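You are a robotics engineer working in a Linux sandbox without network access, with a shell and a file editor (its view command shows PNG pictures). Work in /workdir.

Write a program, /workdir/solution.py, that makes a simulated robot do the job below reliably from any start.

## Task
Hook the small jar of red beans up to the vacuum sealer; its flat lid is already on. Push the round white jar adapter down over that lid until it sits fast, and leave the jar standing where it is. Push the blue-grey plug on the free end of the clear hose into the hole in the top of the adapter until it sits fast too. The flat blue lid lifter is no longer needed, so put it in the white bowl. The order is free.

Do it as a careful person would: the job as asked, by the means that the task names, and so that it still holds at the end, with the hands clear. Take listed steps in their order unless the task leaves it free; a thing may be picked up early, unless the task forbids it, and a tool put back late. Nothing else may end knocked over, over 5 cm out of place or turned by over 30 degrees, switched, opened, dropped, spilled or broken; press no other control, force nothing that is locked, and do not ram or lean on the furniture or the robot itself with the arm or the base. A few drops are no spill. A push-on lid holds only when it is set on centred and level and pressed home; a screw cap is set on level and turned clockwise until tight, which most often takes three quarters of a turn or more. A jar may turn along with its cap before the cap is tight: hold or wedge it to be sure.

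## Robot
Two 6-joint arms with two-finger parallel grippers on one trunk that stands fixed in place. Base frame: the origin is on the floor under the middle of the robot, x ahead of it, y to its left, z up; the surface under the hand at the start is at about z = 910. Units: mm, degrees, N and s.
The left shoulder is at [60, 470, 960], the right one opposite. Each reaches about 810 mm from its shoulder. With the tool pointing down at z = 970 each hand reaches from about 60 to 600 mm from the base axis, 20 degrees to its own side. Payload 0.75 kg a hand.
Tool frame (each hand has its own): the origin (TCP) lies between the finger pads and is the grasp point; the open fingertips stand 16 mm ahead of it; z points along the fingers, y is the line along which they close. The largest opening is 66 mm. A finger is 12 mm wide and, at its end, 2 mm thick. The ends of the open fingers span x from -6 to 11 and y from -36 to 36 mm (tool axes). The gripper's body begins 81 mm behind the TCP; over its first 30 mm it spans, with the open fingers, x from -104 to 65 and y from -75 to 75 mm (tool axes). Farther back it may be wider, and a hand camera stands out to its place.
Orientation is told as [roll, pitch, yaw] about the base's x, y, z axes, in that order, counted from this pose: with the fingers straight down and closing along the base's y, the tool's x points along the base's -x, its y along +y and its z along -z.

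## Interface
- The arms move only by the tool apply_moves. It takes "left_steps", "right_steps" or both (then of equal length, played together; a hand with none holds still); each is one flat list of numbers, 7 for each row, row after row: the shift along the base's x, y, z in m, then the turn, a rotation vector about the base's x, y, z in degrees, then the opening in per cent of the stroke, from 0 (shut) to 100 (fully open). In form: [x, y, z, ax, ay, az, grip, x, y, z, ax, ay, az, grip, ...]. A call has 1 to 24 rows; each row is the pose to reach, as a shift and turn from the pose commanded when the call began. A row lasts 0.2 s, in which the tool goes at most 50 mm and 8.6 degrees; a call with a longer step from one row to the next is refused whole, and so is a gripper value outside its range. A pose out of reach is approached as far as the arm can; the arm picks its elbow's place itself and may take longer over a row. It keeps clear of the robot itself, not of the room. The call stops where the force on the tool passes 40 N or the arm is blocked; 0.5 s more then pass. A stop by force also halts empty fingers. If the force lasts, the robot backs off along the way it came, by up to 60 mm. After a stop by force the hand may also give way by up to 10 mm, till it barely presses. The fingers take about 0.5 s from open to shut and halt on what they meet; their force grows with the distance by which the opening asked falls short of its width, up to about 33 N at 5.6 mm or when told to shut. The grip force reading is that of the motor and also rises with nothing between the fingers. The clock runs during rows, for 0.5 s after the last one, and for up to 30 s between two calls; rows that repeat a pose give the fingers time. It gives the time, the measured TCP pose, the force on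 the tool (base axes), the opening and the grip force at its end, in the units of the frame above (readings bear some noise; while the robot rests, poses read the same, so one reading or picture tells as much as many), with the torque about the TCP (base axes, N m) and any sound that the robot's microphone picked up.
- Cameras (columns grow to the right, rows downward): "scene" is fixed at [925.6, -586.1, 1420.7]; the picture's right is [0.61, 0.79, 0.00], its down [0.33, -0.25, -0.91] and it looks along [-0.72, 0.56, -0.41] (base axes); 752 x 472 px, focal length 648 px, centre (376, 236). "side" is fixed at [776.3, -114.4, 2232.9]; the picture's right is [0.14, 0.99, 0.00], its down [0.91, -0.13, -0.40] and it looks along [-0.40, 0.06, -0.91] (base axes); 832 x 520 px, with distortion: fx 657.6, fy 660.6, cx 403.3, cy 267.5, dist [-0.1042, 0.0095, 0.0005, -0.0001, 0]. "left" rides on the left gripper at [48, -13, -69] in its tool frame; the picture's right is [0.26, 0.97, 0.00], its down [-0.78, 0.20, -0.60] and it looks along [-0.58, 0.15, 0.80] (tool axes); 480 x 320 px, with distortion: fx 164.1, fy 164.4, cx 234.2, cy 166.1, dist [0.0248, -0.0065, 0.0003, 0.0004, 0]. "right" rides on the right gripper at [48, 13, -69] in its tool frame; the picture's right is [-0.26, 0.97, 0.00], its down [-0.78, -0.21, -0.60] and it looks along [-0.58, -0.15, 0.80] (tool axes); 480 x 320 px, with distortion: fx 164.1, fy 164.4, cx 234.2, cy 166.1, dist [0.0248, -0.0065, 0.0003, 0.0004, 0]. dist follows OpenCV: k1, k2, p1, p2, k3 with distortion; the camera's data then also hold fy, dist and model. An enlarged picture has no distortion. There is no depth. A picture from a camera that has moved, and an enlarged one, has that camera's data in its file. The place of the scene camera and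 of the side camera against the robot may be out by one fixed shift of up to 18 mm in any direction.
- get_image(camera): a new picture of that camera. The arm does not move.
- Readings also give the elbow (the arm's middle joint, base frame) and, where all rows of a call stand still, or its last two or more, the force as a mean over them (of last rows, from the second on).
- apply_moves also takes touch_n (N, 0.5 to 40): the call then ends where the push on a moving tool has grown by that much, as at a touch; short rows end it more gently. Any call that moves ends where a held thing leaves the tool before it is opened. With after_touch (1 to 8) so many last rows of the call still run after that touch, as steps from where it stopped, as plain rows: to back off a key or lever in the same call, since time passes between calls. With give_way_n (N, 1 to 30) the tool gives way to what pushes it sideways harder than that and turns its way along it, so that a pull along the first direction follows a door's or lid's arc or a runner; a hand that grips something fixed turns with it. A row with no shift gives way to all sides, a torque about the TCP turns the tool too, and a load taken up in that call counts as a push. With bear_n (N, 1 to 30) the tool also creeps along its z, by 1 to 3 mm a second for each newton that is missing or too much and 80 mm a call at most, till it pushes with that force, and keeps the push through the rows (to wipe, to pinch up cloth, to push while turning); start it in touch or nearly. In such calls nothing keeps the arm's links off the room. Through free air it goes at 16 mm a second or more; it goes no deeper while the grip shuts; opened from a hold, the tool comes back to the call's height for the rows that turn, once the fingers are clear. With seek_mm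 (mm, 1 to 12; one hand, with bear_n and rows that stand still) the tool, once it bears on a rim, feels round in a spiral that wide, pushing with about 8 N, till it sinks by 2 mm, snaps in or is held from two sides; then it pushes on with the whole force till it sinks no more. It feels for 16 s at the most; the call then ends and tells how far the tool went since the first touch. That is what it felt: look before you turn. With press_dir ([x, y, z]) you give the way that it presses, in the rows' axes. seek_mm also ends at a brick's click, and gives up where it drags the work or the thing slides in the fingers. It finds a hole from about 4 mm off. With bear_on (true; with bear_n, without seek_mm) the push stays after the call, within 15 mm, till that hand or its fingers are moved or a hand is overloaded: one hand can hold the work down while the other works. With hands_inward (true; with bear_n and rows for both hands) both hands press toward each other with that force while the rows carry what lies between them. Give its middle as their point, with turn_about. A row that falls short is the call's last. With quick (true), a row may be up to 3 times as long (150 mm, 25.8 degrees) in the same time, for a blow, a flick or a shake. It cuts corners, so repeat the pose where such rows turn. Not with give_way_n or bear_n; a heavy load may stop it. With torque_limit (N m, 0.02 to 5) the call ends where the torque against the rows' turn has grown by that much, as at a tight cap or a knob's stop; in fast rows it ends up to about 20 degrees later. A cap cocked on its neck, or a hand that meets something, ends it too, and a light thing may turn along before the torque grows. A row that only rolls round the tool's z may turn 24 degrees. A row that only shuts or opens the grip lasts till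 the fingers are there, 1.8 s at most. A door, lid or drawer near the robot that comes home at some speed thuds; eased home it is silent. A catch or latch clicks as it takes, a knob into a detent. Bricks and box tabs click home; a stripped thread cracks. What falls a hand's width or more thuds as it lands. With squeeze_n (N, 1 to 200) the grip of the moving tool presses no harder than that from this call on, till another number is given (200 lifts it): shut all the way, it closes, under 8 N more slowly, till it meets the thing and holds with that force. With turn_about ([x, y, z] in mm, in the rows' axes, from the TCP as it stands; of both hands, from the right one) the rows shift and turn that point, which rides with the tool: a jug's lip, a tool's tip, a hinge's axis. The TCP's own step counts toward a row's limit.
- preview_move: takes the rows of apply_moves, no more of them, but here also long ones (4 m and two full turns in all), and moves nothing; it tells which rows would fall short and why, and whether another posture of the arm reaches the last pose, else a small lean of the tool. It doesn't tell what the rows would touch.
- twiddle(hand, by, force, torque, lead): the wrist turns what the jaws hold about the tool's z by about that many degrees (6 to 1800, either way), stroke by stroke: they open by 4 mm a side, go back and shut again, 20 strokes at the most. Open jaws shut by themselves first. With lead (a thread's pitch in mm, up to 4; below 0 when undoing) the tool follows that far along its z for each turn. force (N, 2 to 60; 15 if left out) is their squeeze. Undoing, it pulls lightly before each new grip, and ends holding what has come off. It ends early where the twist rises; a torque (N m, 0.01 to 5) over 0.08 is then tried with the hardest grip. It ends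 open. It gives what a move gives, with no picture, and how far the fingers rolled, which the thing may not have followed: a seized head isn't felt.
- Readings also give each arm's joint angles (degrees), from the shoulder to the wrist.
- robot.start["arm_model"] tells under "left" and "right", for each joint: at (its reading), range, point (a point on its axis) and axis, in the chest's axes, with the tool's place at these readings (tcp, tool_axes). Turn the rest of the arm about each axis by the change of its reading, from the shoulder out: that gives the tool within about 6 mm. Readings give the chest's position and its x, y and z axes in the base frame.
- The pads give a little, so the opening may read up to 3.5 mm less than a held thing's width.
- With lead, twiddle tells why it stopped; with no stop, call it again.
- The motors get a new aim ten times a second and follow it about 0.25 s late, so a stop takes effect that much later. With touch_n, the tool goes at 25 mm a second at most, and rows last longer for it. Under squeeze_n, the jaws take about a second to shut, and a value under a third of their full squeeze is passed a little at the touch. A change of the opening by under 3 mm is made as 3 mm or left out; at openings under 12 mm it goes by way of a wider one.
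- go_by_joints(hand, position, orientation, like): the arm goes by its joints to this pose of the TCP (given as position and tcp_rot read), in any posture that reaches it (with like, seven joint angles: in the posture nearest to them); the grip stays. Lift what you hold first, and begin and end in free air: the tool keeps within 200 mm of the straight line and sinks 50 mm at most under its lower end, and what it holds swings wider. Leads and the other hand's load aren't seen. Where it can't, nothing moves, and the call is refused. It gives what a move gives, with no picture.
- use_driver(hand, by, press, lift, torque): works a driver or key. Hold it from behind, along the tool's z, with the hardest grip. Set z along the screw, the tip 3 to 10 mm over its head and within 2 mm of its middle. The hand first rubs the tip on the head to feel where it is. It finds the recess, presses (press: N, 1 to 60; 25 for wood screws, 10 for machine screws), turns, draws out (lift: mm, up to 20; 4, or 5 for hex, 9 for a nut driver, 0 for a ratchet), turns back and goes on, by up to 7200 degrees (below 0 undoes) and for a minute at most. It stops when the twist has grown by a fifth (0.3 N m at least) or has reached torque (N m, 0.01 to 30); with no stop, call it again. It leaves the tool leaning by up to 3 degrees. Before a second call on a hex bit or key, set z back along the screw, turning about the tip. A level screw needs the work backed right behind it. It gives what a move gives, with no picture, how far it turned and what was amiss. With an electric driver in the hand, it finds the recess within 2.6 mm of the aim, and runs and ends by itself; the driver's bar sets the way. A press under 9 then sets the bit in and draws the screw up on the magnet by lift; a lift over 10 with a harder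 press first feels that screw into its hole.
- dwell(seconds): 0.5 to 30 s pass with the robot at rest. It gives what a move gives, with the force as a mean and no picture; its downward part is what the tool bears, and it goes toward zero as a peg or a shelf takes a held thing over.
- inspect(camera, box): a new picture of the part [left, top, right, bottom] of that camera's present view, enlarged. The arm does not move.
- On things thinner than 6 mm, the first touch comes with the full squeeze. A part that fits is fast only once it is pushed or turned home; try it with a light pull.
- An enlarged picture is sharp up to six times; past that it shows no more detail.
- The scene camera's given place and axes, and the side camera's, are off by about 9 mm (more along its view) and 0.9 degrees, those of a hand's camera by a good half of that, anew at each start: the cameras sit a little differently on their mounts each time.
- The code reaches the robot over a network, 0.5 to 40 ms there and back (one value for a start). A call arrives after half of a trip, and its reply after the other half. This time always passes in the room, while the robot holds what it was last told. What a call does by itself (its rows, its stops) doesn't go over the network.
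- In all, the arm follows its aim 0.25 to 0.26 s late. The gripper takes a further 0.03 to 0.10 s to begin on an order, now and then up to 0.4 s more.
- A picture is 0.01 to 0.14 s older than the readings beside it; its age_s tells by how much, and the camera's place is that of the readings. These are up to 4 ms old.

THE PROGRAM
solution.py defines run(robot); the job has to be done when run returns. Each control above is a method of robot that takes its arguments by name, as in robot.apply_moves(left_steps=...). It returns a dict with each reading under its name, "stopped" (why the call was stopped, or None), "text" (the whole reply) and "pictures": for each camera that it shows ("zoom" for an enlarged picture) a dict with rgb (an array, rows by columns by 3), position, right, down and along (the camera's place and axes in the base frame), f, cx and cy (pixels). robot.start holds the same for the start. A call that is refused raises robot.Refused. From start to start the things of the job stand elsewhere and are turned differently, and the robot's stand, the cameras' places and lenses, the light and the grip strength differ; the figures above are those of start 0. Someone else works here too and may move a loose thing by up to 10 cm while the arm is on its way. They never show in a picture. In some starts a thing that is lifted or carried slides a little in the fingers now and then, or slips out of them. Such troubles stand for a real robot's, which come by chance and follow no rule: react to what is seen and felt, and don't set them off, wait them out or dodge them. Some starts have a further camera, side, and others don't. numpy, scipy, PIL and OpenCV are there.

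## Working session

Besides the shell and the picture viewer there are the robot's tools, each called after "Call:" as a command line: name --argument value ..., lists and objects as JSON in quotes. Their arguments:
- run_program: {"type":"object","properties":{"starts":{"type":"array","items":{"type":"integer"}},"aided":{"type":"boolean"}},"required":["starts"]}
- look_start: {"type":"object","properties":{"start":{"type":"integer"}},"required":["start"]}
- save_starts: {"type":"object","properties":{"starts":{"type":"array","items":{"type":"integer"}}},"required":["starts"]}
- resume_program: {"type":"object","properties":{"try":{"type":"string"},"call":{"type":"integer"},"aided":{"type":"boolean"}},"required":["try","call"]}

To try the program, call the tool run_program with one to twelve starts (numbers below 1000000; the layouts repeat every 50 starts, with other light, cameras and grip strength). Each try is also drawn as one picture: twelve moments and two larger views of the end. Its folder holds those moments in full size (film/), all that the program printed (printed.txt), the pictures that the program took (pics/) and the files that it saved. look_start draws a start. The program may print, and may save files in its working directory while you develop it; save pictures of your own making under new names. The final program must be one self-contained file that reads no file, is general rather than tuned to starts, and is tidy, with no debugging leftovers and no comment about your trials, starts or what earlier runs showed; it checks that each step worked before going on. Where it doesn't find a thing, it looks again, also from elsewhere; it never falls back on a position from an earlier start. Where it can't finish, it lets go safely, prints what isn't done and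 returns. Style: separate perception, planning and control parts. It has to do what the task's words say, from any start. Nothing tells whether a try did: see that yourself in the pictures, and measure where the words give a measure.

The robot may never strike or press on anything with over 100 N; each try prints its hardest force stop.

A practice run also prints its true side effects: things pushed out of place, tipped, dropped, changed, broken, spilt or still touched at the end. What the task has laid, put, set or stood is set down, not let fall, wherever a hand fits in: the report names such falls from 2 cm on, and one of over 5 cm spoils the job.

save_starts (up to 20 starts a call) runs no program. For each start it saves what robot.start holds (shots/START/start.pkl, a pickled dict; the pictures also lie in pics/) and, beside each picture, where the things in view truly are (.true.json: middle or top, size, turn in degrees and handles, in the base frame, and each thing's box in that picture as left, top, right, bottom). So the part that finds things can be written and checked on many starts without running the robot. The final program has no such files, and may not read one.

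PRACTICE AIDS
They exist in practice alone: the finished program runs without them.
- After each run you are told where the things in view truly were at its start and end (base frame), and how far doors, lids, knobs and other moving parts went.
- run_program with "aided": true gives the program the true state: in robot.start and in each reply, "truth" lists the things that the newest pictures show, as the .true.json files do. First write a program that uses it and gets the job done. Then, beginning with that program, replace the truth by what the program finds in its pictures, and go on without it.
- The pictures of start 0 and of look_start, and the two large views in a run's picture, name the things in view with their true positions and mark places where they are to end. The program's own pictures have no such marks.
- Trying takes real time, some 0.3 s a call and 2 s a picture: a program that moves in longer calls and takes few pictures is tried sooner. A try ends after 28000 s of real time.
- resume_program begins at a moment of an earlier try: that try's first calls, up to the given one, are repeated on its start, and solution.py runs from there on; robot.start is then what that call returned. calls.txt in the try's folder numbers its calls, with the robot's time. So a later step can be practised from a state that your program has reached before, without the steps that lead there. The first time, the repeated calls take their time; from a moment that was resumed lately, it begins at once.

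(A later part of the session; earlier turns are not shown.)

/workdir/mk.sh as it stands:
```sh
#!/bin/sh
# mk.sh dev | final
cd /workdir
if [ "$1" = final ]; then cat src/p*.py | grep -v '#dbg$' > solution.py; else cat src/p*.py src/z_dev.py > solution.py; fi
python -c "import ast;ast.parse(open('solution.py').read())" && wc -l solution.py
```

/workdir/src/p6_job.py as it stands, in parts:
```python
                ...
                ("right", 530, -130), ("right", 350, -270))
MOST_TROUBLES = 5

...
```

```bash
cd /workdir && cat src/p3_eyes.py src/p2_models.py
```

```text
# --------------------------------------------------------- perception: cameras

class Camera:
    """One of the robot's cameras. A hand's camera rides on that arm's tool."""

    def __init__(self, link, name):
        self.link, self.name, self.on_hand = link, name, name in SHOULDERS
        self.lens = link.first_pictures[name]
        self.size = np.array(self.lens["rgb"].shape[1::-1])
        self.mount = self.carrier().inverse() * View.of(self.lens).pose
        self.correction, self.best_support = Pose(), 0.6

    def carrier(self):
        return self.link.tool(self.name) if self.on_hand else Pose()

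    def pose(self):
        return self.carrier() * self.correction * self.mount

    def raw_pixels(self, points):
        local = self.pose().inverse().at(points)
        plane = np.clip(local[:, :2] / np.maximum(local[:, 2:], 1.0), -1.6, 1.6)
        k1, k2 = self.lens.get("dist", (0, 0))[:2]
        square = np.sum(plane ** 2, axis=1, keepdims=True)
        return self.lens["f"] * plane * (1 + k1 * square + k2 * square ** 2) + [self.lens["cx"], self.lens["cy"]]

    def enlarge(self, centre, half):
        centre = np.clip(centre, half, self.size - half)
        frame = [int(round(value)) for value in (*(centre - half), *(centre + half))]
        view = View.of(self.link.call("inspect", camera=self.name, box=frame)["pictures"]["zoom"])
        if self.on_hand:
            view.pose = self.carrier() * self.correction * self.link.reading(self.name).inverse() * view.pose
        return view

    def without_fingers(self, view):
        if self.on_hand:
            for solid in finger_solids(self.link.opening(self.name)):
                view.cover(self.carrier().at(solid), 4)
        return view

    def overview(self):
        return self.without_fingers(self.enlarge(self.size / 2, self.size / 2))

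    def zoom(self, points, margin):
        """An enlarged view of these points and margin mm round them, or None if they are out of sight."""
        middle = self.pose().inverse().at(points.mean(0))
        pixels = self.raw_pixels(points)
        low, high = pixels.min(0), pixels.max(0)
        if middle[2] < 20 or np.any(high < 0) or np.any(low > self.size):
            return None
        spare = margin * self.lens["f"] * norm(middle) / middle[2] ** 2
        low, high = np.maximum(low - spare, 0), np.minimum(high + spare, self.size)
        share = np.clip(np.max((high - low) / self.size), 1 / 6, 1)
        return self.without_fingers(self.enlarge((low + high) / 2, share * self.size / 2))

    def calibrate(self):
        """Finds how the camera sits on its mount from the look of the open fingers, until that is well known."""
        if self.best_support < 0.87:
            model, nominal = fingers(self.link.opening(self.name)), self.carrier() * self.correction
            view = self.enlarge(self.size / 2, self.size * 0.28)
            fit = locate(view, model, [nominal], [10, 10, 12, 0.4, 0.4, 0.4], 15, 18, tries=14)
            keep_fit(self, view, 'fingers', model, fit)  #dbg
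            if fit.support > self.best_support + 0.03:
                self.correction, self.best_support = fit.pose.inverse() * nominal, fit.support
            dbg('mount', self.name, (fit.pose.inverse() * nominal).p, 'sup %.2f' % fit.support)  #dbg

    def fit(self, view, kind, priors, doubt, tilt=4.0):
        """The thing's fit within about `doubt` mm of one of the priors, or None if it is not there."""
        if view is None:
            return None
        spin = 15.0 if kind.long else 0.01
        rise, deep = (min(doubt, 13), min(doubt, 24)) if self.on_hand else (doubt, 2 * doubt)
        fit = locate(view, kind.model, priors, [doubt, doubt, rise, tilt, tilt, spin], doubt, deep,
                     tries=14 + min(len(priors), 20) if self.on_hand and doubt > 12 else 5 + len(priors) // 10)
        keep_fit(self, view, kind.name, kind.model, fit)  #dbg
        return fit if fit.support > kind.least_support and fit.seen > 0.15 else None

    def measure(self, kind, priors, doubt, tilt=4.0):
        view = self.zoom(np.concatenate([prior.at(kind.corners) for prior in priors]), doubt + 5)
        return self.fit(view, kind, priors, doubt, 2 * tilt if kind.long else tilt)

    def search(self, kind, known):
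        """Fits of the thing anywhere on the table, the best first; `known` things are passed over."""
        view = self.overview()
        for other, pose in known.items():
            if other is not kind:
                view.cover(pose.at(other.corners), int(8 * view.f / max(view.depth(pose.p), 100)))
        fits = []
        for place in likely_places(view, kind, WORK_AREA, 4):
            fit = self.measure(kind, kind.resting(place), 35, 4 if self.on_hand else 1.5)
            if fit and fit.seen > 0.6:
                fits.append(fit)
                if fit.support > kind.least_support + 0.18:
                    break
        return sorted(fits, key=lambda fit: -fit.support)


# ------------------------------------------ perception: a held thing at its seat

class Seat:
    """Where a held thing goes on its base thing, and how deep it then sits.

    It is lined up within `tolerance` at each of the heights `stages`, then lowered through the heights
    `entry`, from which it may stray by `slack`."""

    def __init__(self, kind, base, point, depth, stages, entry, tolerance, slack):
        self.kind, self.base, self.frame, self.depth = kind, base, Pose(point), depth
        self.stages, self.entry, self.tolerance, self.slack = stages, entry, tolerance, slack

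    def home(self, base_pose):
        """The pose of the thing once it is in."""
        return Pose(base_pose.at(self.frame.p) - self.depth * UP)


SEATS = {
    ADAPTER: Seat(ADAPTER, JAR, [0, 0, 0], 16.0, stages=(62, 24, 6), entry=(0, -2, -5, -9, -13, -17),
                  tolerance=0.8, slack=4.5),
    PLUG: Seat(PLUG, CAPPED_JAR, HOLE.p, 7.7, stages=(35, 14, 5), entry=(0, -1.5), tolerance=0.7, slack=1.4),
}


def near_side(adapter, view):
    """Corners of the part of the adapter that hides what goes into its hole."""
    toward = unit(flat(adapter.inverse().at(view.pose.p)))
    ring = lathe([(21, RECESS_FLOOR), (21, KNOB_TOP), (30, 20)])
    return adapter.at(ring[ring @ toward > np.where(ring[:, 2] > RECESS_FLOOR, 16, 0)])


MODEL_SPREAD = np.diag([0.06, 0.06, 1.4, 0.2, 0.2, 0.2])


class Sighting:
    """A thing's pose in its seat's frame, with its covariance and the line of sight along which it was seen."""

    def __init__(self, pose, spread, sight=np.zeros(3)):
        self.pose, self.spread, self.sight = pose, spread, sight

    def blurred(self, share):
        """The same, unsure of the distance by this share of it."""
        along = np.append(share * self.sight, np.zeros(3))
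        return Sighting(self.pose, self.spread + np.outer(along, along), self.sight)

    def crosses(self, other):
        """Whether the two were seen from clearly different sides and agree."""
        apart = self.pose.p - other.pose.p
        spread = sum(sighting.blurred(0.02).spread[:3, :3] for sighting in (self, other)) + np.eye(3)
        return 15 < angle_between(self.sight, other.sight) < 165 and apart @ np.linalg.solve(spread, apart) < 12


class Witness:
    """A camera that watches a held thing come to its seat; it is at rest unless it rides with that thing."""

    def __init__(self, camera, seat, base_pose, rides):
        self.camera, self.seat, self.rides = camera, seat, rides
        self.base, self.known = Fit(base_pose), False
        self.overshoot = np.zeros(3)

    def report(self, gaps, doubt, fingers_at):
        """A sighting or None. `gaps` are the poses expected, `fingers_at` the fingers' solids in the thing's frame."""
        kind, base = self.seat.kind, self.seat.base
        gaps = [gap.moved(self.overshoot) for gap in gaps]
        expected = self.base.pose * self.seat.frame * gaps[0]
        base_doubt = min(doubt, 8) if self.known else 30
        view = self.camera.zoom(np.concatenate([expected.at(kind.corners), self.base.pose.at(base.corners)]),
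                                max(doubt, base_doubt) + 4)
        if view is None:
            return None
        if not self._fit_base(view.copy(), expected, base_doubt, fingers_at):
            return None
        seat = self.base.pose * self.seat.frame
        expected = seat * gaps[0]
        for solid in fingers_at if doubt < 6 else ():
            if view.depth(expected.at(solid[:4].mean(0))) < view.depth(expected.at(GRIPS[kind].point)) - 2:
                view.cover(expected.at(solid))
        if kind is PLUG:
            view.cover(near_side(self.base.pose, view), 1)
        fit = self.camera.fit(view, kind, [seat * gap for gap in gaps], doubt, tilt=2 + doubt / 3)
        if fit is None:
            return None
        return Sighting(seat.inverse() * fit.pose, fit.spread + self.base.spread + MODEL_SPREAD,
                        (fit.pose.at(kind.middle) - view.pose.p) @ seat.R)

    def learn(self, sighting, gap):
        """Notes by how much it misjudges the distance, given the gap found together with another witness."""
        along = unit(sighting.sight)
        self.overshoot = along * ((sighting.pose.p - gap.p) @ along)

    def rectified(self, sighting):
        return Sighting(sighting.pose.moved(-self.overshoot), sighting.spread, sighting.sight)

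    def _fit_base(self, view, expected, doubt, fingers_at):
        """Tells whether the base is placed. A camera at rest keeps its last good fit while the base is hidden."""
        if self.known:
            for solid in (self.seat.kind.corners, *fingers_at):
                view.cover(expected.at(solid))
        fit = self.camera.fit(view, self.seat.base, [self.base.pose], doubt, 4 if self.camera.on_hand else 1)
        if fit and (fit.seen > 0.75 or self.rides or not self.known):
            self.base, self.known = fit, True
        return bool(fit) if self.rides else self.known


def fuse(sightings):
    """The pose on which the sightings agree; one that is far off counts little."""
    first = sightings[0].pose
    gaps = [np.append(each.pose.p - first.p, turn_vector(each.pose.R @ first.R.T)) for each in sightings]
    sharpness = [np.linalg.inv(each.spread) for each in sightings]
    weights = np.ones(len(sightings))
    for _ in range(8):
        mean = np.linalg.solve(sum(w * s for w, s in zip(weights, sharpness)),
                               sum(w * s @ gap for w, s, gap in zip(weights, sharpness, gaps)))
        weights = [1 / (1 + (gap - mean) @ s @ (gap - mean) / 10) for s, gap in zip(sharpness, gaps)]
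    return first.moved(mean[:3], mean[3:])


# --------------------------------------------------- perception: thing models

KNOB_TOP, RECESS_FLOOR = 52.0, 46.7
HOLE = Pose([0, 0, RECESS_FLOOR])
FINGERTIP = np.array([5.5, 0.0, 16.0])


def above(height):
    return lambda points, eye: points[:, 2] > height


def below(height):
    return lambda points, eye: points[:, 2] < height


def seen_from_above(height):
    return lambda points, eye: np.full(len(points), eye[2] > height)


def seen_in_recess(points, eye):
    """Whether a point on the floor of the adapter's recess shows over the rim."""
    at_rim = points + (eye - points) * (KNOB_TOP - RECESS_FLOOR) / max(eye[2] - RECESS_FLOOR, 1e-3)
    return np.hypot(at_rim[:, 0], at_rim[:, 1]) < 15.5


def fingers(opening):
    wedge = np.concatenate([box([0.5, 10.5], [0, 2], [16]), box([-14, 17.3], [3.3, 16.7], [-20])])
    return [Part((wedge + [0, opening / 2, 0]) * [1, side, 1], "dark", above(-15)) for side in (-1, 1)]


def finger_solids(opening):
    solid = np.concatenate([box([0.5, 10.5], [0, 2], [16]), box([-22, 20], [4, 22], [-35]),
                            box([-29, 28], [6, 26], [-55])])
    return [(solid + [0, opening / 2, 0]) * [1, side, 1] for side in (-1, 1)]


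class Kind:
    """What is known of one of the job's things: its shape, how it rests and its colour."""

    def __init__(self, name, model, radius, rest, least_support, rolls=(), colour=None, blob=0.0):
        self.name, self.model, self.radius, self.rest = name, model, radius, rest
        self.least_support, self.rolls, self.long = least_support, rolls, bool(rolls)
        self.colour, self.blob = colour, blob
        self.corners = np.concatenate([part.corners for part in model])
        self.middle = (self.corners.min(0) + self.corners.max(0)) / 2

    def placed(self, middle, axes):
        """The pose with these axes in which the thing's middle is at this point."""
        return Pose(middle - axes @ self.middle, axes)

    def resting(self, point):
        """The poses in which the thing may rest on the table at this point."""
        turns = [lying(heading) @ about_z(roll) for roll in self.rolls for heading in range(0, 360, 12)]
        return [self.grounded(self.placed(point, axes)) for axes in turns or [np.eye(3)]]

    def grounded(self, pose, floor=TABLE):
        """The pose raised or lowered until the thing rests on a floor at this height."""
        bottom = pose.at(self.corners)[:, 2].min() if self.long else pose.at(self.middle)[2] - self.rest
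        return pose.moved((floor - bottom) * UP)

    def strayed(self, pose, other):
        """Whether the thing lies quite differently in these two poses."""
        return norm(pose.at(self.middle) - other.at(self.middle)) > 32 or angle_between(pose.axis, other.axis) > 20

    def around(self, pose, angle):
        """The pose and, for a long thing, those up to this angle from it, on any side and either way round."""
        if not (self.long and angle):
            return [pose]
        return [self.placed(pose.at(self.middle), about_z(way + heading) @ pose.R @ about_z(roll))
                for way in (0, 180) for roll in self.rolls for heading in sorted(range(-angle, angle + 1, 12), key=abs)]


ADAPTER = Kind("adapter", [
    Part(lathe([(44.3, 0), (45, 1.2), (45, 12.2), (44.5, 13.7)])),
    Part(lathe([(40.8, 14), (38.5, 25.5), (37.3, 27.1), (12, 37.5)]), keep=above(15.5)),
    Part(lathe([(12.9, 42), (20.4, 47), (21.5, 50), (21.2, 51.8)]), keep=above(43)),
    Part(lathe([(16.5, KNOB_TOP)]), keep=seen_from_above(60), mark=True, weight=0.5),
    Part(lathe([(3.5, RECESS_FLOOR)], 36), "dark", seen_in_recess, mark=True, weight=3.0),
], radius=45, rest=26, least_support=0.4)

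JAR = Kind("jar", [
    Part(lathe([(33.4, -2.7), (33.4, -1), (32.4, 0)])),
    Part(lathe([(28.9, 0)]), mark=True, weight=0.3),
], radius=41, rest=123, least_support=0.5, colour=redness, blob=18)

CAPPED_JAR = Kind("jar with the adapter", ADAPTER.model, radius=45, rest=134, least_support=0.45,
                  colour=redness, blob=18)

BOWL = Kind("bowl", [
    Part(lathe([(34.4, 0), (34.4, 6)])),
    Part(lathe([(38.4, 8), (51.2, 18), (61.7, 30), (69.3, 44), (73.4, 58), (74.5, 67), (74, 68)]), keep=above(9)),
    Part(lathe([(73, 68)]), mark=True, weight=0.5),
], radius=75, rest=34, least_support=0.5)

LIFTER = Kind("lid lifter", [
    Part(loft([(4, 10.3, -59), (5.5, 11.8, -56.5), (5.5, 11.6, 33), (4, 10.5, 35)], squareness=4.7) + [5.5, 0, 0],
         "blue"),
    Part(box([0, 3.2], [-16, 16], [34.2, 56]), "blue"),
    Part(box([0, 16], [-16, 16], [55.4, 59]), "blue",
         lambda points, eye: (points[:, 0] < 14) | (np.abs(points[:, 1]) > 13)),
    Part(box([16, 17.2], [-12, 12], [49, 58]), "on blue",
         lambda points, eye: np.full(len(points), eye[0] > 40), mark=True),
], radius=61, rest=8, least_support=0.55, rolls=(0, 90, 180, 270), colour=blueness, blob=20)

PLUG = Kind("plug", [
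    Part(lathe([(2.3, 0), (2.7, 8.1)], 24), "blue", below(7)),
    Part(lathe([(4.8, 8.1), (4.8, 13)], 24), "blue", below(12)),
    Part(np.concatenate([lathe([(4.8, 13)], 16),
                         loft([(6.1, 8.5, 14.9), (6.1, 8.5, 37.3), (5, 7.4, 39)], squareness=3.7)]),
         "blue", lambda points, eye: np.hypot(points[:, 0], points[:, 1]) > 5.2),
], radius=22, rest=6, least_support=0.45, rolls=(0, 90), colour=blueness, blob=7)


# ---------------------------------------------- perception: where to look closer

WORK_AREA = np.array([[210.0, -460.0], [680.0, 480.0]])
CELL = 4.0


def likely_places(view, kind, area, count=3):
    """Points of the table within area ([low, high] corners) where the view suggests this thing."""
    xs, ys = (np.arange(low, high, CELL) for low, high in area.T)
    height = TABLE + (min(kind.rest, 22) if kind.colour else kind.rest)
    grid = np.stack(np.meshgrid(xs, ys, [height], indexing="ij"), -1)[:, :, 0]
    seen = view.shows(view.project(grid)) & (view.depth(grid) > 30)
    if not seen.any():
        return []
    score = (colour_score if kind.colour else outline_score)(view, kind, grid, seen)
    score[~seen] = 0
    places = []
    while len(places) < count and score.max() > 0.05:
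        places.append(grid[np.unravel_index(score.argmax(), score.shape)])
        score[np.linalg.norm(grid - places[-1], axis=-1) < max(kind.radius, 35)] = 0
    return places


def colour_score(view, kind, grid, seen):
    """How much more of the thing's colour a patch of its size has than every side of it."""
    colour = view.sample(kind.colour(view.light), view.project(grid))
    colour[~seen] = np.median(colour[seen])
    patch = cv2.GaussianBlur(colour, (0, 0), 0.7 * kind.blob / CELL)
    step = (1.5 * kind.radius + 5) / CELL
    around = [cv2.warpAffine(patch, np.array([[1, 0, step * np.cos(a)], [0, 1, step * np.sin(a)]]),
                             patch.shape[::-1], borderMode=cv2.BORDER_REFLECT)
              for a in np.arange(12) * np.pi / 6]
    return patch - np.sort(around, axis=0)[-1 if kind is PLUG else -3]


def outline_score(view, kind, grid, seen):
    """Edge evidence for the thing's outline at every point, worked out tile by tile."""
    score = np.zeros(grid.shape[:2])
    tile = int(np.clip(np.median(view.depth(grid[seen])) / 8 / CELL, 12, 40))
    for i in range(0, grid.shape[0], tile):
        for j in range(0, grid.shape[1], tile):
            part = np.s_[i:i + tile, j:j + tile]
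            if seen[part].any():
                points = grid[part][seen[part]]
                pose = kind.resting(points.mean(0))[0]
                rated = [rate_shifts(view, kind.model, pose, points - points.mean(0) + rise * UP, 3)
                         for rise in (-20, 0, 20)]
                score[part][seen[part]] = np.max(rated, axis=0)
    return score


def lifter_shows_in(view, bowl):
    """Whether a fair share of the inside of the bowl at this pose is strongly blue."""
    disc = np.concatenate([lathe([(radius, 35)], radius) for radius in range(6, 55, 6)])
    pixels = view.project(bowl.at(disc))[None]
    blue = view.sample(blueness(view.light), pixels)[view.shows(pixels)]
    dbg('blue share', np.percentile(blue, [25, 50, 80, 90, 95]).round(2).tolist() if len(blue) else None)  #dbg
    return len(blue) > 100 and np.percentile(blue, 92) - np.percentile(blue, 25) > 0.4
```

```bash
cd /workdir && sed -i 's/^MOST_TROUBLES = 5/MOST_TROUBLES = 8/' src/p6_job.py && ./mk.sh final && python tools/unused.py; awk 'length>120' solution.py; grep -n "dbg\|truth\|keep_fit" solution.py; cp -r src src_after036; python -c "import solution"
```

```text
1890 solution.py
unused ['_', '__init__', '__missing__', '__mul__', 'run']
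[]
[]
```

Call:
run_program --starts '[237,238,239,240,247,226]'

```text
start 237: the program ran to its end; ended at 452 s after 386 calls; force stops 0; side effects: none; picture: runs/037_start237/film.png
truly, at the start (base frame, mm): sealed bean jar middle [401.0, 199.0, 971.0], turned -76.0 degrees; jar sealer adapter middle [417.0, 82.0, 936.0], turned 97.0 degrees; lid lifter middle [295.0, 121.0, 919.0], turned -92.0 degrees; used dish top [413.0, -224.0, 918.0], turned -111.0 degrees; sealed bean jar lid middle [401.0, 199.0, 1032.0], turned -146.0 degrees; grey hose plug middle [442.0, 339.0, 916.0], turned -78.0 degrees; used dish middle [413.0, -224.0, 944.0], turned -111.0 degrees; spare jar lid middle [545.0, -385.0, 912.0], turned -50.0 degrees; clear hose middle [609.0, 290.0, 956.0]; empty pint jar middle [590.0, -600.0, 971.0], turned -80.0 degrees; bent used jar lid middle [525.0, -678.0, 914.0], turned 110.0 degrees; top right unit drawer middle [457.0, -455.0, 781.0], slid to 0.0 (shut 0.0, open 475.0)
truly, at the end (base frame, mm): sealed bean jar middle [397.0, 201.0, 971.0], turned -80.0 degrees; jar sealer adapter middle [397.0, 201.0, 1044.0], turned 66.0 degrees; lid lifter middle [411.0, -223.0, 957.0], turned -92.0 degrees; used dish top [413.0, -224.0, 918.0], turned -111.0 degrees; grey hose plug middle [398.0, 202.0, 1077.0], turned 81.0 degrees; sealed bean jar lid middle [397.0, 201.0, 1032.0], turned -148.0 degrees; used dish middle [413.0, -224.0, 944.0], turned -111.0 degrees; spare jar lid middle [545.0, -385.0, 912.0], turned -50.0 degrees; clear hose middle [576.0, 251.0, 1064.0]; empty pint jar middle [590.0, -600.0, 971.0], turned -80.0 degrees; bent used jar lid middle [525.0, -678.0, 914.0], turned 110.0 degrees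; top right unit drawer middle [457.0, -455.0, 781.0], slid to 0.0 (shut 0.0, open 475.0); screw band middle [685.0, 472.0, 919.0], turned -90.0 degrees
truly, parts that move: top right unit drawer slides from 0 (shut) to 475 (open) mm: 0 at the start, 0 to 0 on the way, 0 at the end; sealer lock lever turns from 0 (shut) to 75 (open) degrees: 0 at the start, 0 to 0 on the way, -0 at the end; sealer lid turns from 0 (shut) to 100 (open) degrees: -0 at the start, -0 to -0 on the way, -0 at the end; vacuum button slides from 0 (shut) to 2 (open) mm: -0 at the start, -0 to -0 on the way, -0 at the end; stop button slides from 0 (shut) to 2 (open) mm: -0 at the start, -0 to -0 on the way, -0 at the end; seal button slides from 0 (shut) to 2 (open) mm: -0 at the start, -0 to -0 on the way, -0 at the end; kitchen scale tare button slides from 0 (shut) to 2 (open) mm: -0 at the start, -0 to -0 on the way, -0 at the end; right middle cupboard door turns from 0 (shut) to 108 (open) degrees: 0 at the start, 0 to 0 on the way, 0 at the end

start 238: the program ran to its end; ended at 303 s after 202 calls; force stops 0; side effects: none; picture: runs/037_start238/film.png
truly, at the start (base frame, mm): sealed bean jar middle [317.0, 152.0, 971.0], turned 121.0 degrees; jar sealer adapter middle [497.0, 14.0, 936.0], turned -71.0 degrees; lid lifter middle [365.0, 5.0, 919.0], turned 180.0 degrees; used dish top [461.0, -233.0, 918.0], turned 98.0 degrees; sealed bean jar lid middle [317.0, 152.0, 1032.0], turned 51.0 degrees; grey hose plug middle [442.0, 339.0, 916.0], turned -78.0 degrees; spare jar lid middle [545.0, -385.0, 912.0], turned -50.0 degrees; used dish middle [461.0, -233.0, 944.0], turned 98.0 degrees; empty pint jar middle [590.0, -600.0, 971.0], turned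 -80.0 degrees; clear hose middle [609.0, 290.0, 956.0]; bent used jar lid middle [525.0, -678.0, 914.0], turned 110.0 degrees; top right unit drawer middle [457.0, -455.0, 781.0], slid to 0.0 (shut 0.0, open 475.0)
truly, at the end (base frame, mm): sealed bean jar middle [317.0, 152.0, 971.0], turned 121.0 degrees; jar sealer adapter middle [317.0, 152.0, 1044.0], turned -72.0 degrees; lid lifter middle [463.0, -232.0, 956.0], turned 179.0 degrees; used dish top [462.0, -232.0, 918.0], turned 98.0 degrees; grey hose plug middle [318.0, 152.0, 1077.0], turned 74.0 degrees; clear hose middle [524.0, 222.0, 1067.0]; sealed bean jar lid middle [317.0, 152.0, 1032.0], turned 53.0 degrees; spare jar lid middle [545.0, -385.0, 912.0], turned -50.0 degrees; used dish middle [462.0, -232.0, 944.0], turned 98.0 degrees; empty pint jar middle [590.0, -600.0, 971.0], turned -80.0 degrees; bent used jar lid middle [525.0, -678.0, 914.0], turned 110.0 degrees; screw band middle [685.0, 472.0, 919.0], turned -90.0 degrees
truly, parts that move: top right unit drawer slides from 0 (shut) to 475 (open) mm: 0 at the start, 0 to 0 on the way, 0 at the end; sealer lock lever turns from 0 (shut) to 75 (open) degrees: 0 at the start, 0 to 0 on the way, 0 at the end; sealer lid turns from 0 (shut) to 100 (open) degrees: -0 at the start, -0 to -0 on the way, -0 at the end; vacuum button slides from 0 (shut) to 2 (open) mm: -0 at the start, -0 to -0 on the way, -0 at the end; seal button slides from 0 (shut) to 2 (open) mm: -0 at the start, -0 to -0 on the way, -0 at the end; stop button slides from 0 (shut) to 2 (open) mm: -0 at the start, -0 to -0 on the way, -0 at the end; right middle cupboard door turns from 0 (shut) to 108 (open) degrees: 0 at the start, 0 to 0 on the way, 0 at the end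; dial turns from 0 (shut) to 355 (open) degrees: 0 at the start, 0 to 0 on the way, 0 at the end

start 239: the program ran to its end; ended at 334 s after 218 calls; force stops 0; side effects: none; picture: runs/037_start239/film.png
truly, at the start (base frame, mm): sealed bean jar middle [372.0, 193.0, 971.0], turned 33.0 degrees; jar sealer adapter middle [440.0, -12.0, 936.0], turned 171.0 degrees; lid lifter middle [333.0, 48.0, 919.0], turned 112.0 degrees; used dish top [380.0, -243.0, 918.0], turned -105.0 degrees; sealed bean jar lid middle [372.0, 193.0, 1032.0], turned -37.0 degrees; used dish middle [380.0, -243.0, 944.0], turned -105.0 degrees; grey hose plug middle [442.0, 339.0, 916.0], turned -78.0 degrees; spare jar lid middle [545.0, -385.0, 912.0], turned -50.0 degrees; empty pint jar middle [590.0, -600.0, 971.0], turned -80.0 degrees; bent used jar lid middle [525.0, -678.0, 914.0], turned 110.0 degrees; clear hose middle [609.0, 290.0, 956.0]; top right unit drawer middle [457.0, -455.0, 781.0], slid to 0.0 (shut 0.0, open 475.0)
truly, at the end (base frame, mm): sealed bean jar middle [373.0, 192.0, 971.0], turned 33.0 degrees; jar sealer adapter middle [373.0, 192.0, 1044.0], turned 171.0 degrees; lid lifter middle [380.0, -244.0, 956.0], turned 97.0 degrees; used dish top [380.0, -243.0, 918.0], turned -105.0 degrees; grey hose plug middle [373.0, 193.0, 1077.0], turned 79.0 degrees; sealed bean jar lid middle [373.0, 192.0, 1032.0], turned -36.0 degrees; used dish middle [380.0, -243.0, 944.0], turned -105.0 degrees; clear hose middle [560.0, 247.0, 1068.0]; spare jar lid middle [545.0, -385.0, 912.0], turned -50.0 degrees; empty pint jar middle [590.0, -600.0, 971.0], turned -80.0 degrees; bent used jar lid middle [525.0, -678.0, 914.0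], turned 110.0 degrees; screw band middle [685.0, 472.0, 919.0], turned -90.0 degrees
truly, parts that move: top right unit drawer slides from 0 (shut) to 475 (open) mm: 0 at the start, 0 to 0 on the way, 0 at the end; sealer lock lever turns from 0 (shut) to 75 (open) degrees: 0 at the start, 0 to 0 on the way, -0 at the end; sealer lid turns from 0 (shut) to 100 (open) degrees: -0 at the start, -0 to -0 on the way, -0 at the end; stop button slides from 0 (shut) to 2 (open) mm: -0 at the start, -0 to -0 on the way, -0 at the end; seal button slides from 0 (shut) to 2 (open) mm: -0 at the start, -0 to -0 on the way, -0 at the end; vacuum button slides from 0 (shut) to 2 (open) mm: -0 at the start, -0 to -0 on the way, -0 at the end; right middle cupboard door turns from 0 (shut) to 108 (open) degrees: 0 at the start, 0 to 0 on the way, 0 at the end

start 240: the program ran to its end; ended at 334 s after 231 calls; force stops 0; side effects: none; picture: runs/037_start240/film.png
truly, at the start (base frame, mm): sealed bean jar middle [451.0, 88.0, 971.0], turned 35.0 degrees; jar sealer adapter middle [430.0, -110.0, 936.0], turned -105.0 degrees; lid lifter middle [273.0, -8.0, 919.0], turned 14.0 degrees; used dish top [486.0, -303.0, 918.0], turned -85.0 degrees; sealed bean jar lid middle [451.0, 88.0, 1032.0], turned -35.0 degrees; used dish middle [486.0, -303.0, 944.0], turned -85.0 degrees; grey hose plug middle [442.0, 239.0, 916.0], turned -78.0 degrees; kitchen scale tare button middle [464.0, 725.0, 929.0], slid to -0.0 (shut 0.0, open 2.0); dehydrator timer dial middle [661.0, 675.0, 1020.0], turned to 0.0 degrees (shut 0.0, open 270.0)
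truly, at the end (base frame, mm): sealed bean jar middle [451.0, 88.0, 971.0], turned 35.0 degrees; jar sealer adapter middle [451.0, 88.0, 1044.0], turned -88.0 degrees; lid lifter middle [486.0, -303.0, 956.0], turned 14.0 degrees; used dish top [486.0, -303.0, 918.0], turned -85.0 degrees; used dish middle [486.0, -303.0, 944.0], turned -85.0 degrees; spare jar lid middle [545.0, -485.0, 912.0], turned -50.0 degrees; kitchen scale tare button middle [464.0, 725.0, 929.0], slid to -0.0 (shut 0.0, open 2.0); empty pint jar middle [590.0, -700.0, 971.0], turned -80.0 degrees; grey hose plug middle [451.0, 89.0, 1077.0], turned 82.0 degrees; top right unit drawer middle [457.0, -555.0, 781.0], slid to 0.0 (shut 0.0, open 475.0); dehydrator timer dial middle [661.0, 675.0, 1020.0], turned to 0.0 degrees (shut 0.0, open 270.0); sealed bean jar lid middle [451.0, 88.0, 1032.0], turned -33.0 degrees; bent used jar lid middle [525.0, -778.0, 914.0], turned 110.0 degrees
truly, parts that move: kitchen scale tare button slides from 0 (shut) to 2 (open) mm: -0 at the start, -0 to -0 on the way, -0 at the end; dehydrator timer dial turns from 0 (shut) to 270 (open) degrees: 0 at the start, 0 to 0 on the way, 0 at the end; top right unit drawer slides from 0 (shut) to 475 (open) mm: 0 at the start, 0 to 0 on the way, 0 at the end; sealer lock lever turns from 0 (shut) to 75 (open) degrees: 0 at the start, 0 to 0 on the way, -0 at the end; stop button slides from 0 (shut) to 2 (open) mm: -0 at the start, -0 to -0 on the way, -0 at the end; sealer lid turns from 0 (shut) to 100 (open) degrees: -0 at the start, -0 to -0 on the way, -0 at the end; seal button slides from 0 (shut) to 2 (open) mm: -0 at the start, -0 to -0 on the way, -0 at the end; vacuum button slides from 0 (shut)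 to 2 (open) mm: -0 at the start, -0 to -0 on the way, -0 at the end

start 247: the program ran to its end; ended at 380 s after 242 calls; force stops 0; side effects: none; picture: runs/037_start247/film.png
truly, at the start (base frame, mm): sealed bean jar middle [410.0, 168.0, 971.0], turned -9.0 degrees; jar sealer adapter middle [432.0, -16.0, 936.0], turned 103.0 degrees; lid lifter middle [294.0, -4.0, 919.0], turned -78.0 degrees; used dish top [311.0, -182.0, 918.0], turned -173.0 degrees; sealed bean jar lid middle [410.0, 168.0, 1032.0], turned -79.0 degrees; spare jar lid middle [545.0, -385.0, 912.0], turned -50.0 degrees; used dish middle [311.0, -182.0, 944.0], turned -173.0 degrees; empty pint jar middle [590.0, -600.0, 971.0], turned -80.0 degrees; grey hose plug middle [442.0, 339.0, 916.0], turned -78.0 degrees; bent used jar lid middle [525.0, -678.0, 914.0], turned 110.0 degrees; clear hose middle [609.0, 290.0, 956.0]
truly, at the end (base frame, mm): sealed bean jar middle [410.0, 167.0, 971.0], turned -9.0 degrees; jar sealer adapter middle [410.0, 167.0, 1044.0], turned 102.0 degrees; lid lifter middle [310.0, -181.0, 956.0], turned -77.0 degrees; used dish top [311.0, -181.0, 918.0], turned -173.0 degrees; grey hose plug middle [410.0, 168.0, 1077.0], turned 77.0 degrees; sealed bean jar lid middle [410.0, 167.0, 1032.0], turned -78.0 degrees; spare jar lid middle [545.0, -385.0, 912.0], turned -50.0 degrees; clear hose middle [580.0, 235.0, 1066.0]; empty pint jar middle [590.0, -600.0, 971.0], turned -80.0 degrees; used dish middle [311.0, -181.0, 944.0], turned -173.0 degrees; bent used jar lid middle [525.0, -678.0, 914.0], turned 110.0 degrees
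truly, parts that move: sealer lock lever turns from 0 (shut) to 75 (open) degrees: 0 at the start, 0 to 0 on the way, -0 at the end; sealer lid turns from 0 (shut) to 100 (open) degrees: -0 at the start, -0 to -0 on the way, -0 at the end; vacuum button slides from 0 (shut) to 2 (open) mm: -0 at the start, -0 to -0 on the way, -0 at the end; top right unit drawer slides from 0 (shut) to 475 (open) mm: 0 at the start, 0 to 0 on the way, 0 at the end; right middle cupboard door turns from 0 (shut) to 108 (open) degrees: 0 at the start, 0 to 0 on the way, 0 at the end; stop button slides from 0 (shut) to 2 (open) mm: -0 at the start, -0 to -0 on the way, -0 at the end; seal button slides from 0 (shut) to 2 (open) mm: -0 at the start, -0 to -0 on the way, -0 at the end

start 226: the program ran to its end; ended at 428 s after 264 calls; force stops 0; side effects: none; picture: runs/037_start226/film.png
truly, at the start (base frame, mm): sealed bean jar middle [400.0, 4.0, 971.0], turned -106.0 degrees; jar sealer adapter middle [484.0, -134.0, 936.0], turned 178.0 degrees; lid lifter middle [308.0, -4.0, 919.0], turned -88.0 degrees; used dish top [307.0, -356.0, 918.0], turned -24.0 degrees; sealed bean jar lid middle [400.0, 4.0, 1032.0], turned -176.0 degrees; used dish middle [307.0, -356.0, 944.0], turned -24.0 degrees; grey hose plug middle [442.0, 239.0, 916.0], turned -78.0 degrees; clear hose middle [609.0, 190.0, 956.0]
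truly, at the end (base frame, mm): sealed bean jar middle [401.0, 4.0, 971.0], turned -106.0 degrees; jar sealer adapter middle [401.0, 4.0, 1044.0], turned 136.0 degrees; lid lifter middle [307.0, -356.0, 956.0], turned -74.0 degrees; used dish top [307.0, -357.0, 918.0], turned -24.0 degrees; used dish middle [307.0, -357.0, 944.0], turned -24.0 degrees; spare jar lid middle [545.0, -485.0, 912.0], turned -50.0 degrees; kitchen scale tare button middle [464.0, 725.0, 929.0], slid to -0.0 (shut 0.0, open 2.0); empty pint jar middle [590.0, -700.0, 971.0], turned -80.0 degrees; dehydrator timer dial middle [661.0, 675.0, 1020.0], turned to 0.0 degrees (shut 0.0, open 270.0)
truly, parts that move: kitchen scale tare button slides from 0 (shut) to 2 (open) mm: -0 at the start, -0 to -0 on the way, -0 at the end; dehydrator timer dial turns from 0 (shut) to 270 (open) degrees: 0 at the start, 0 to 0 on the way, 0 at the end; top right unit drawer slides from 0 (shut) to 475 (open) mm: 0 at the start, 0 to 0 on the way, 0 at the end; sealer lock lever turns from 0 (shut) to 75 (open) degrees: 0 at the start, 0 to 0 on the way, -0 at the end; sealer lid turns from 0 (shut) to 100 (open) degrees: -0 at the start, -0 to -0 on the way, -0 at the end; seal button slides from 0 (shut) to 2 (open) mm: -0 at the start, -0 to -0 on the way, -0 at the end; vacuum button slides from 0 (shut) to 2 (open) mm: -0 at the start, -0 to -0 on the way, -0 at the end; right middle cupboard door turns from 0 (shut) to 108 (open) degrees: 0 at the start, 0 to 0 on the way, 0 at the end
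```

```bash
cd /workdir && for s in 237 238 239 240 247 226; do echo "== $s"; cat runs/037_start$s/printed.txt; grep -ci "snap" runs/037_start$s/calls.txt; done; ls runs/037_start226 runs/037_start226/film; head -5 runs/037_start226/calls.txt | cut -c1-250
```

```text
== 237
0
== 238
0
== 239
0
== 240
0
== 247
0
== 226
0
runs/037_start226:
calls.txt
film
film.png
pics
printed.txt
solution.py

runs/037_start226/film:
00_0s.png
01_25s.png
02_46s.png
03_74s.png
04_98s.png
05_119s.png
06_152s.png
07_182s.png
08_234s.png
09_293s.png
10_348s.png
11_428s.png
1 0.1 s inspect
2 0.4 s inspect
3 5.4 s apply_moves
4 9.6 s apply_moves
5 9.6 s inspect
```

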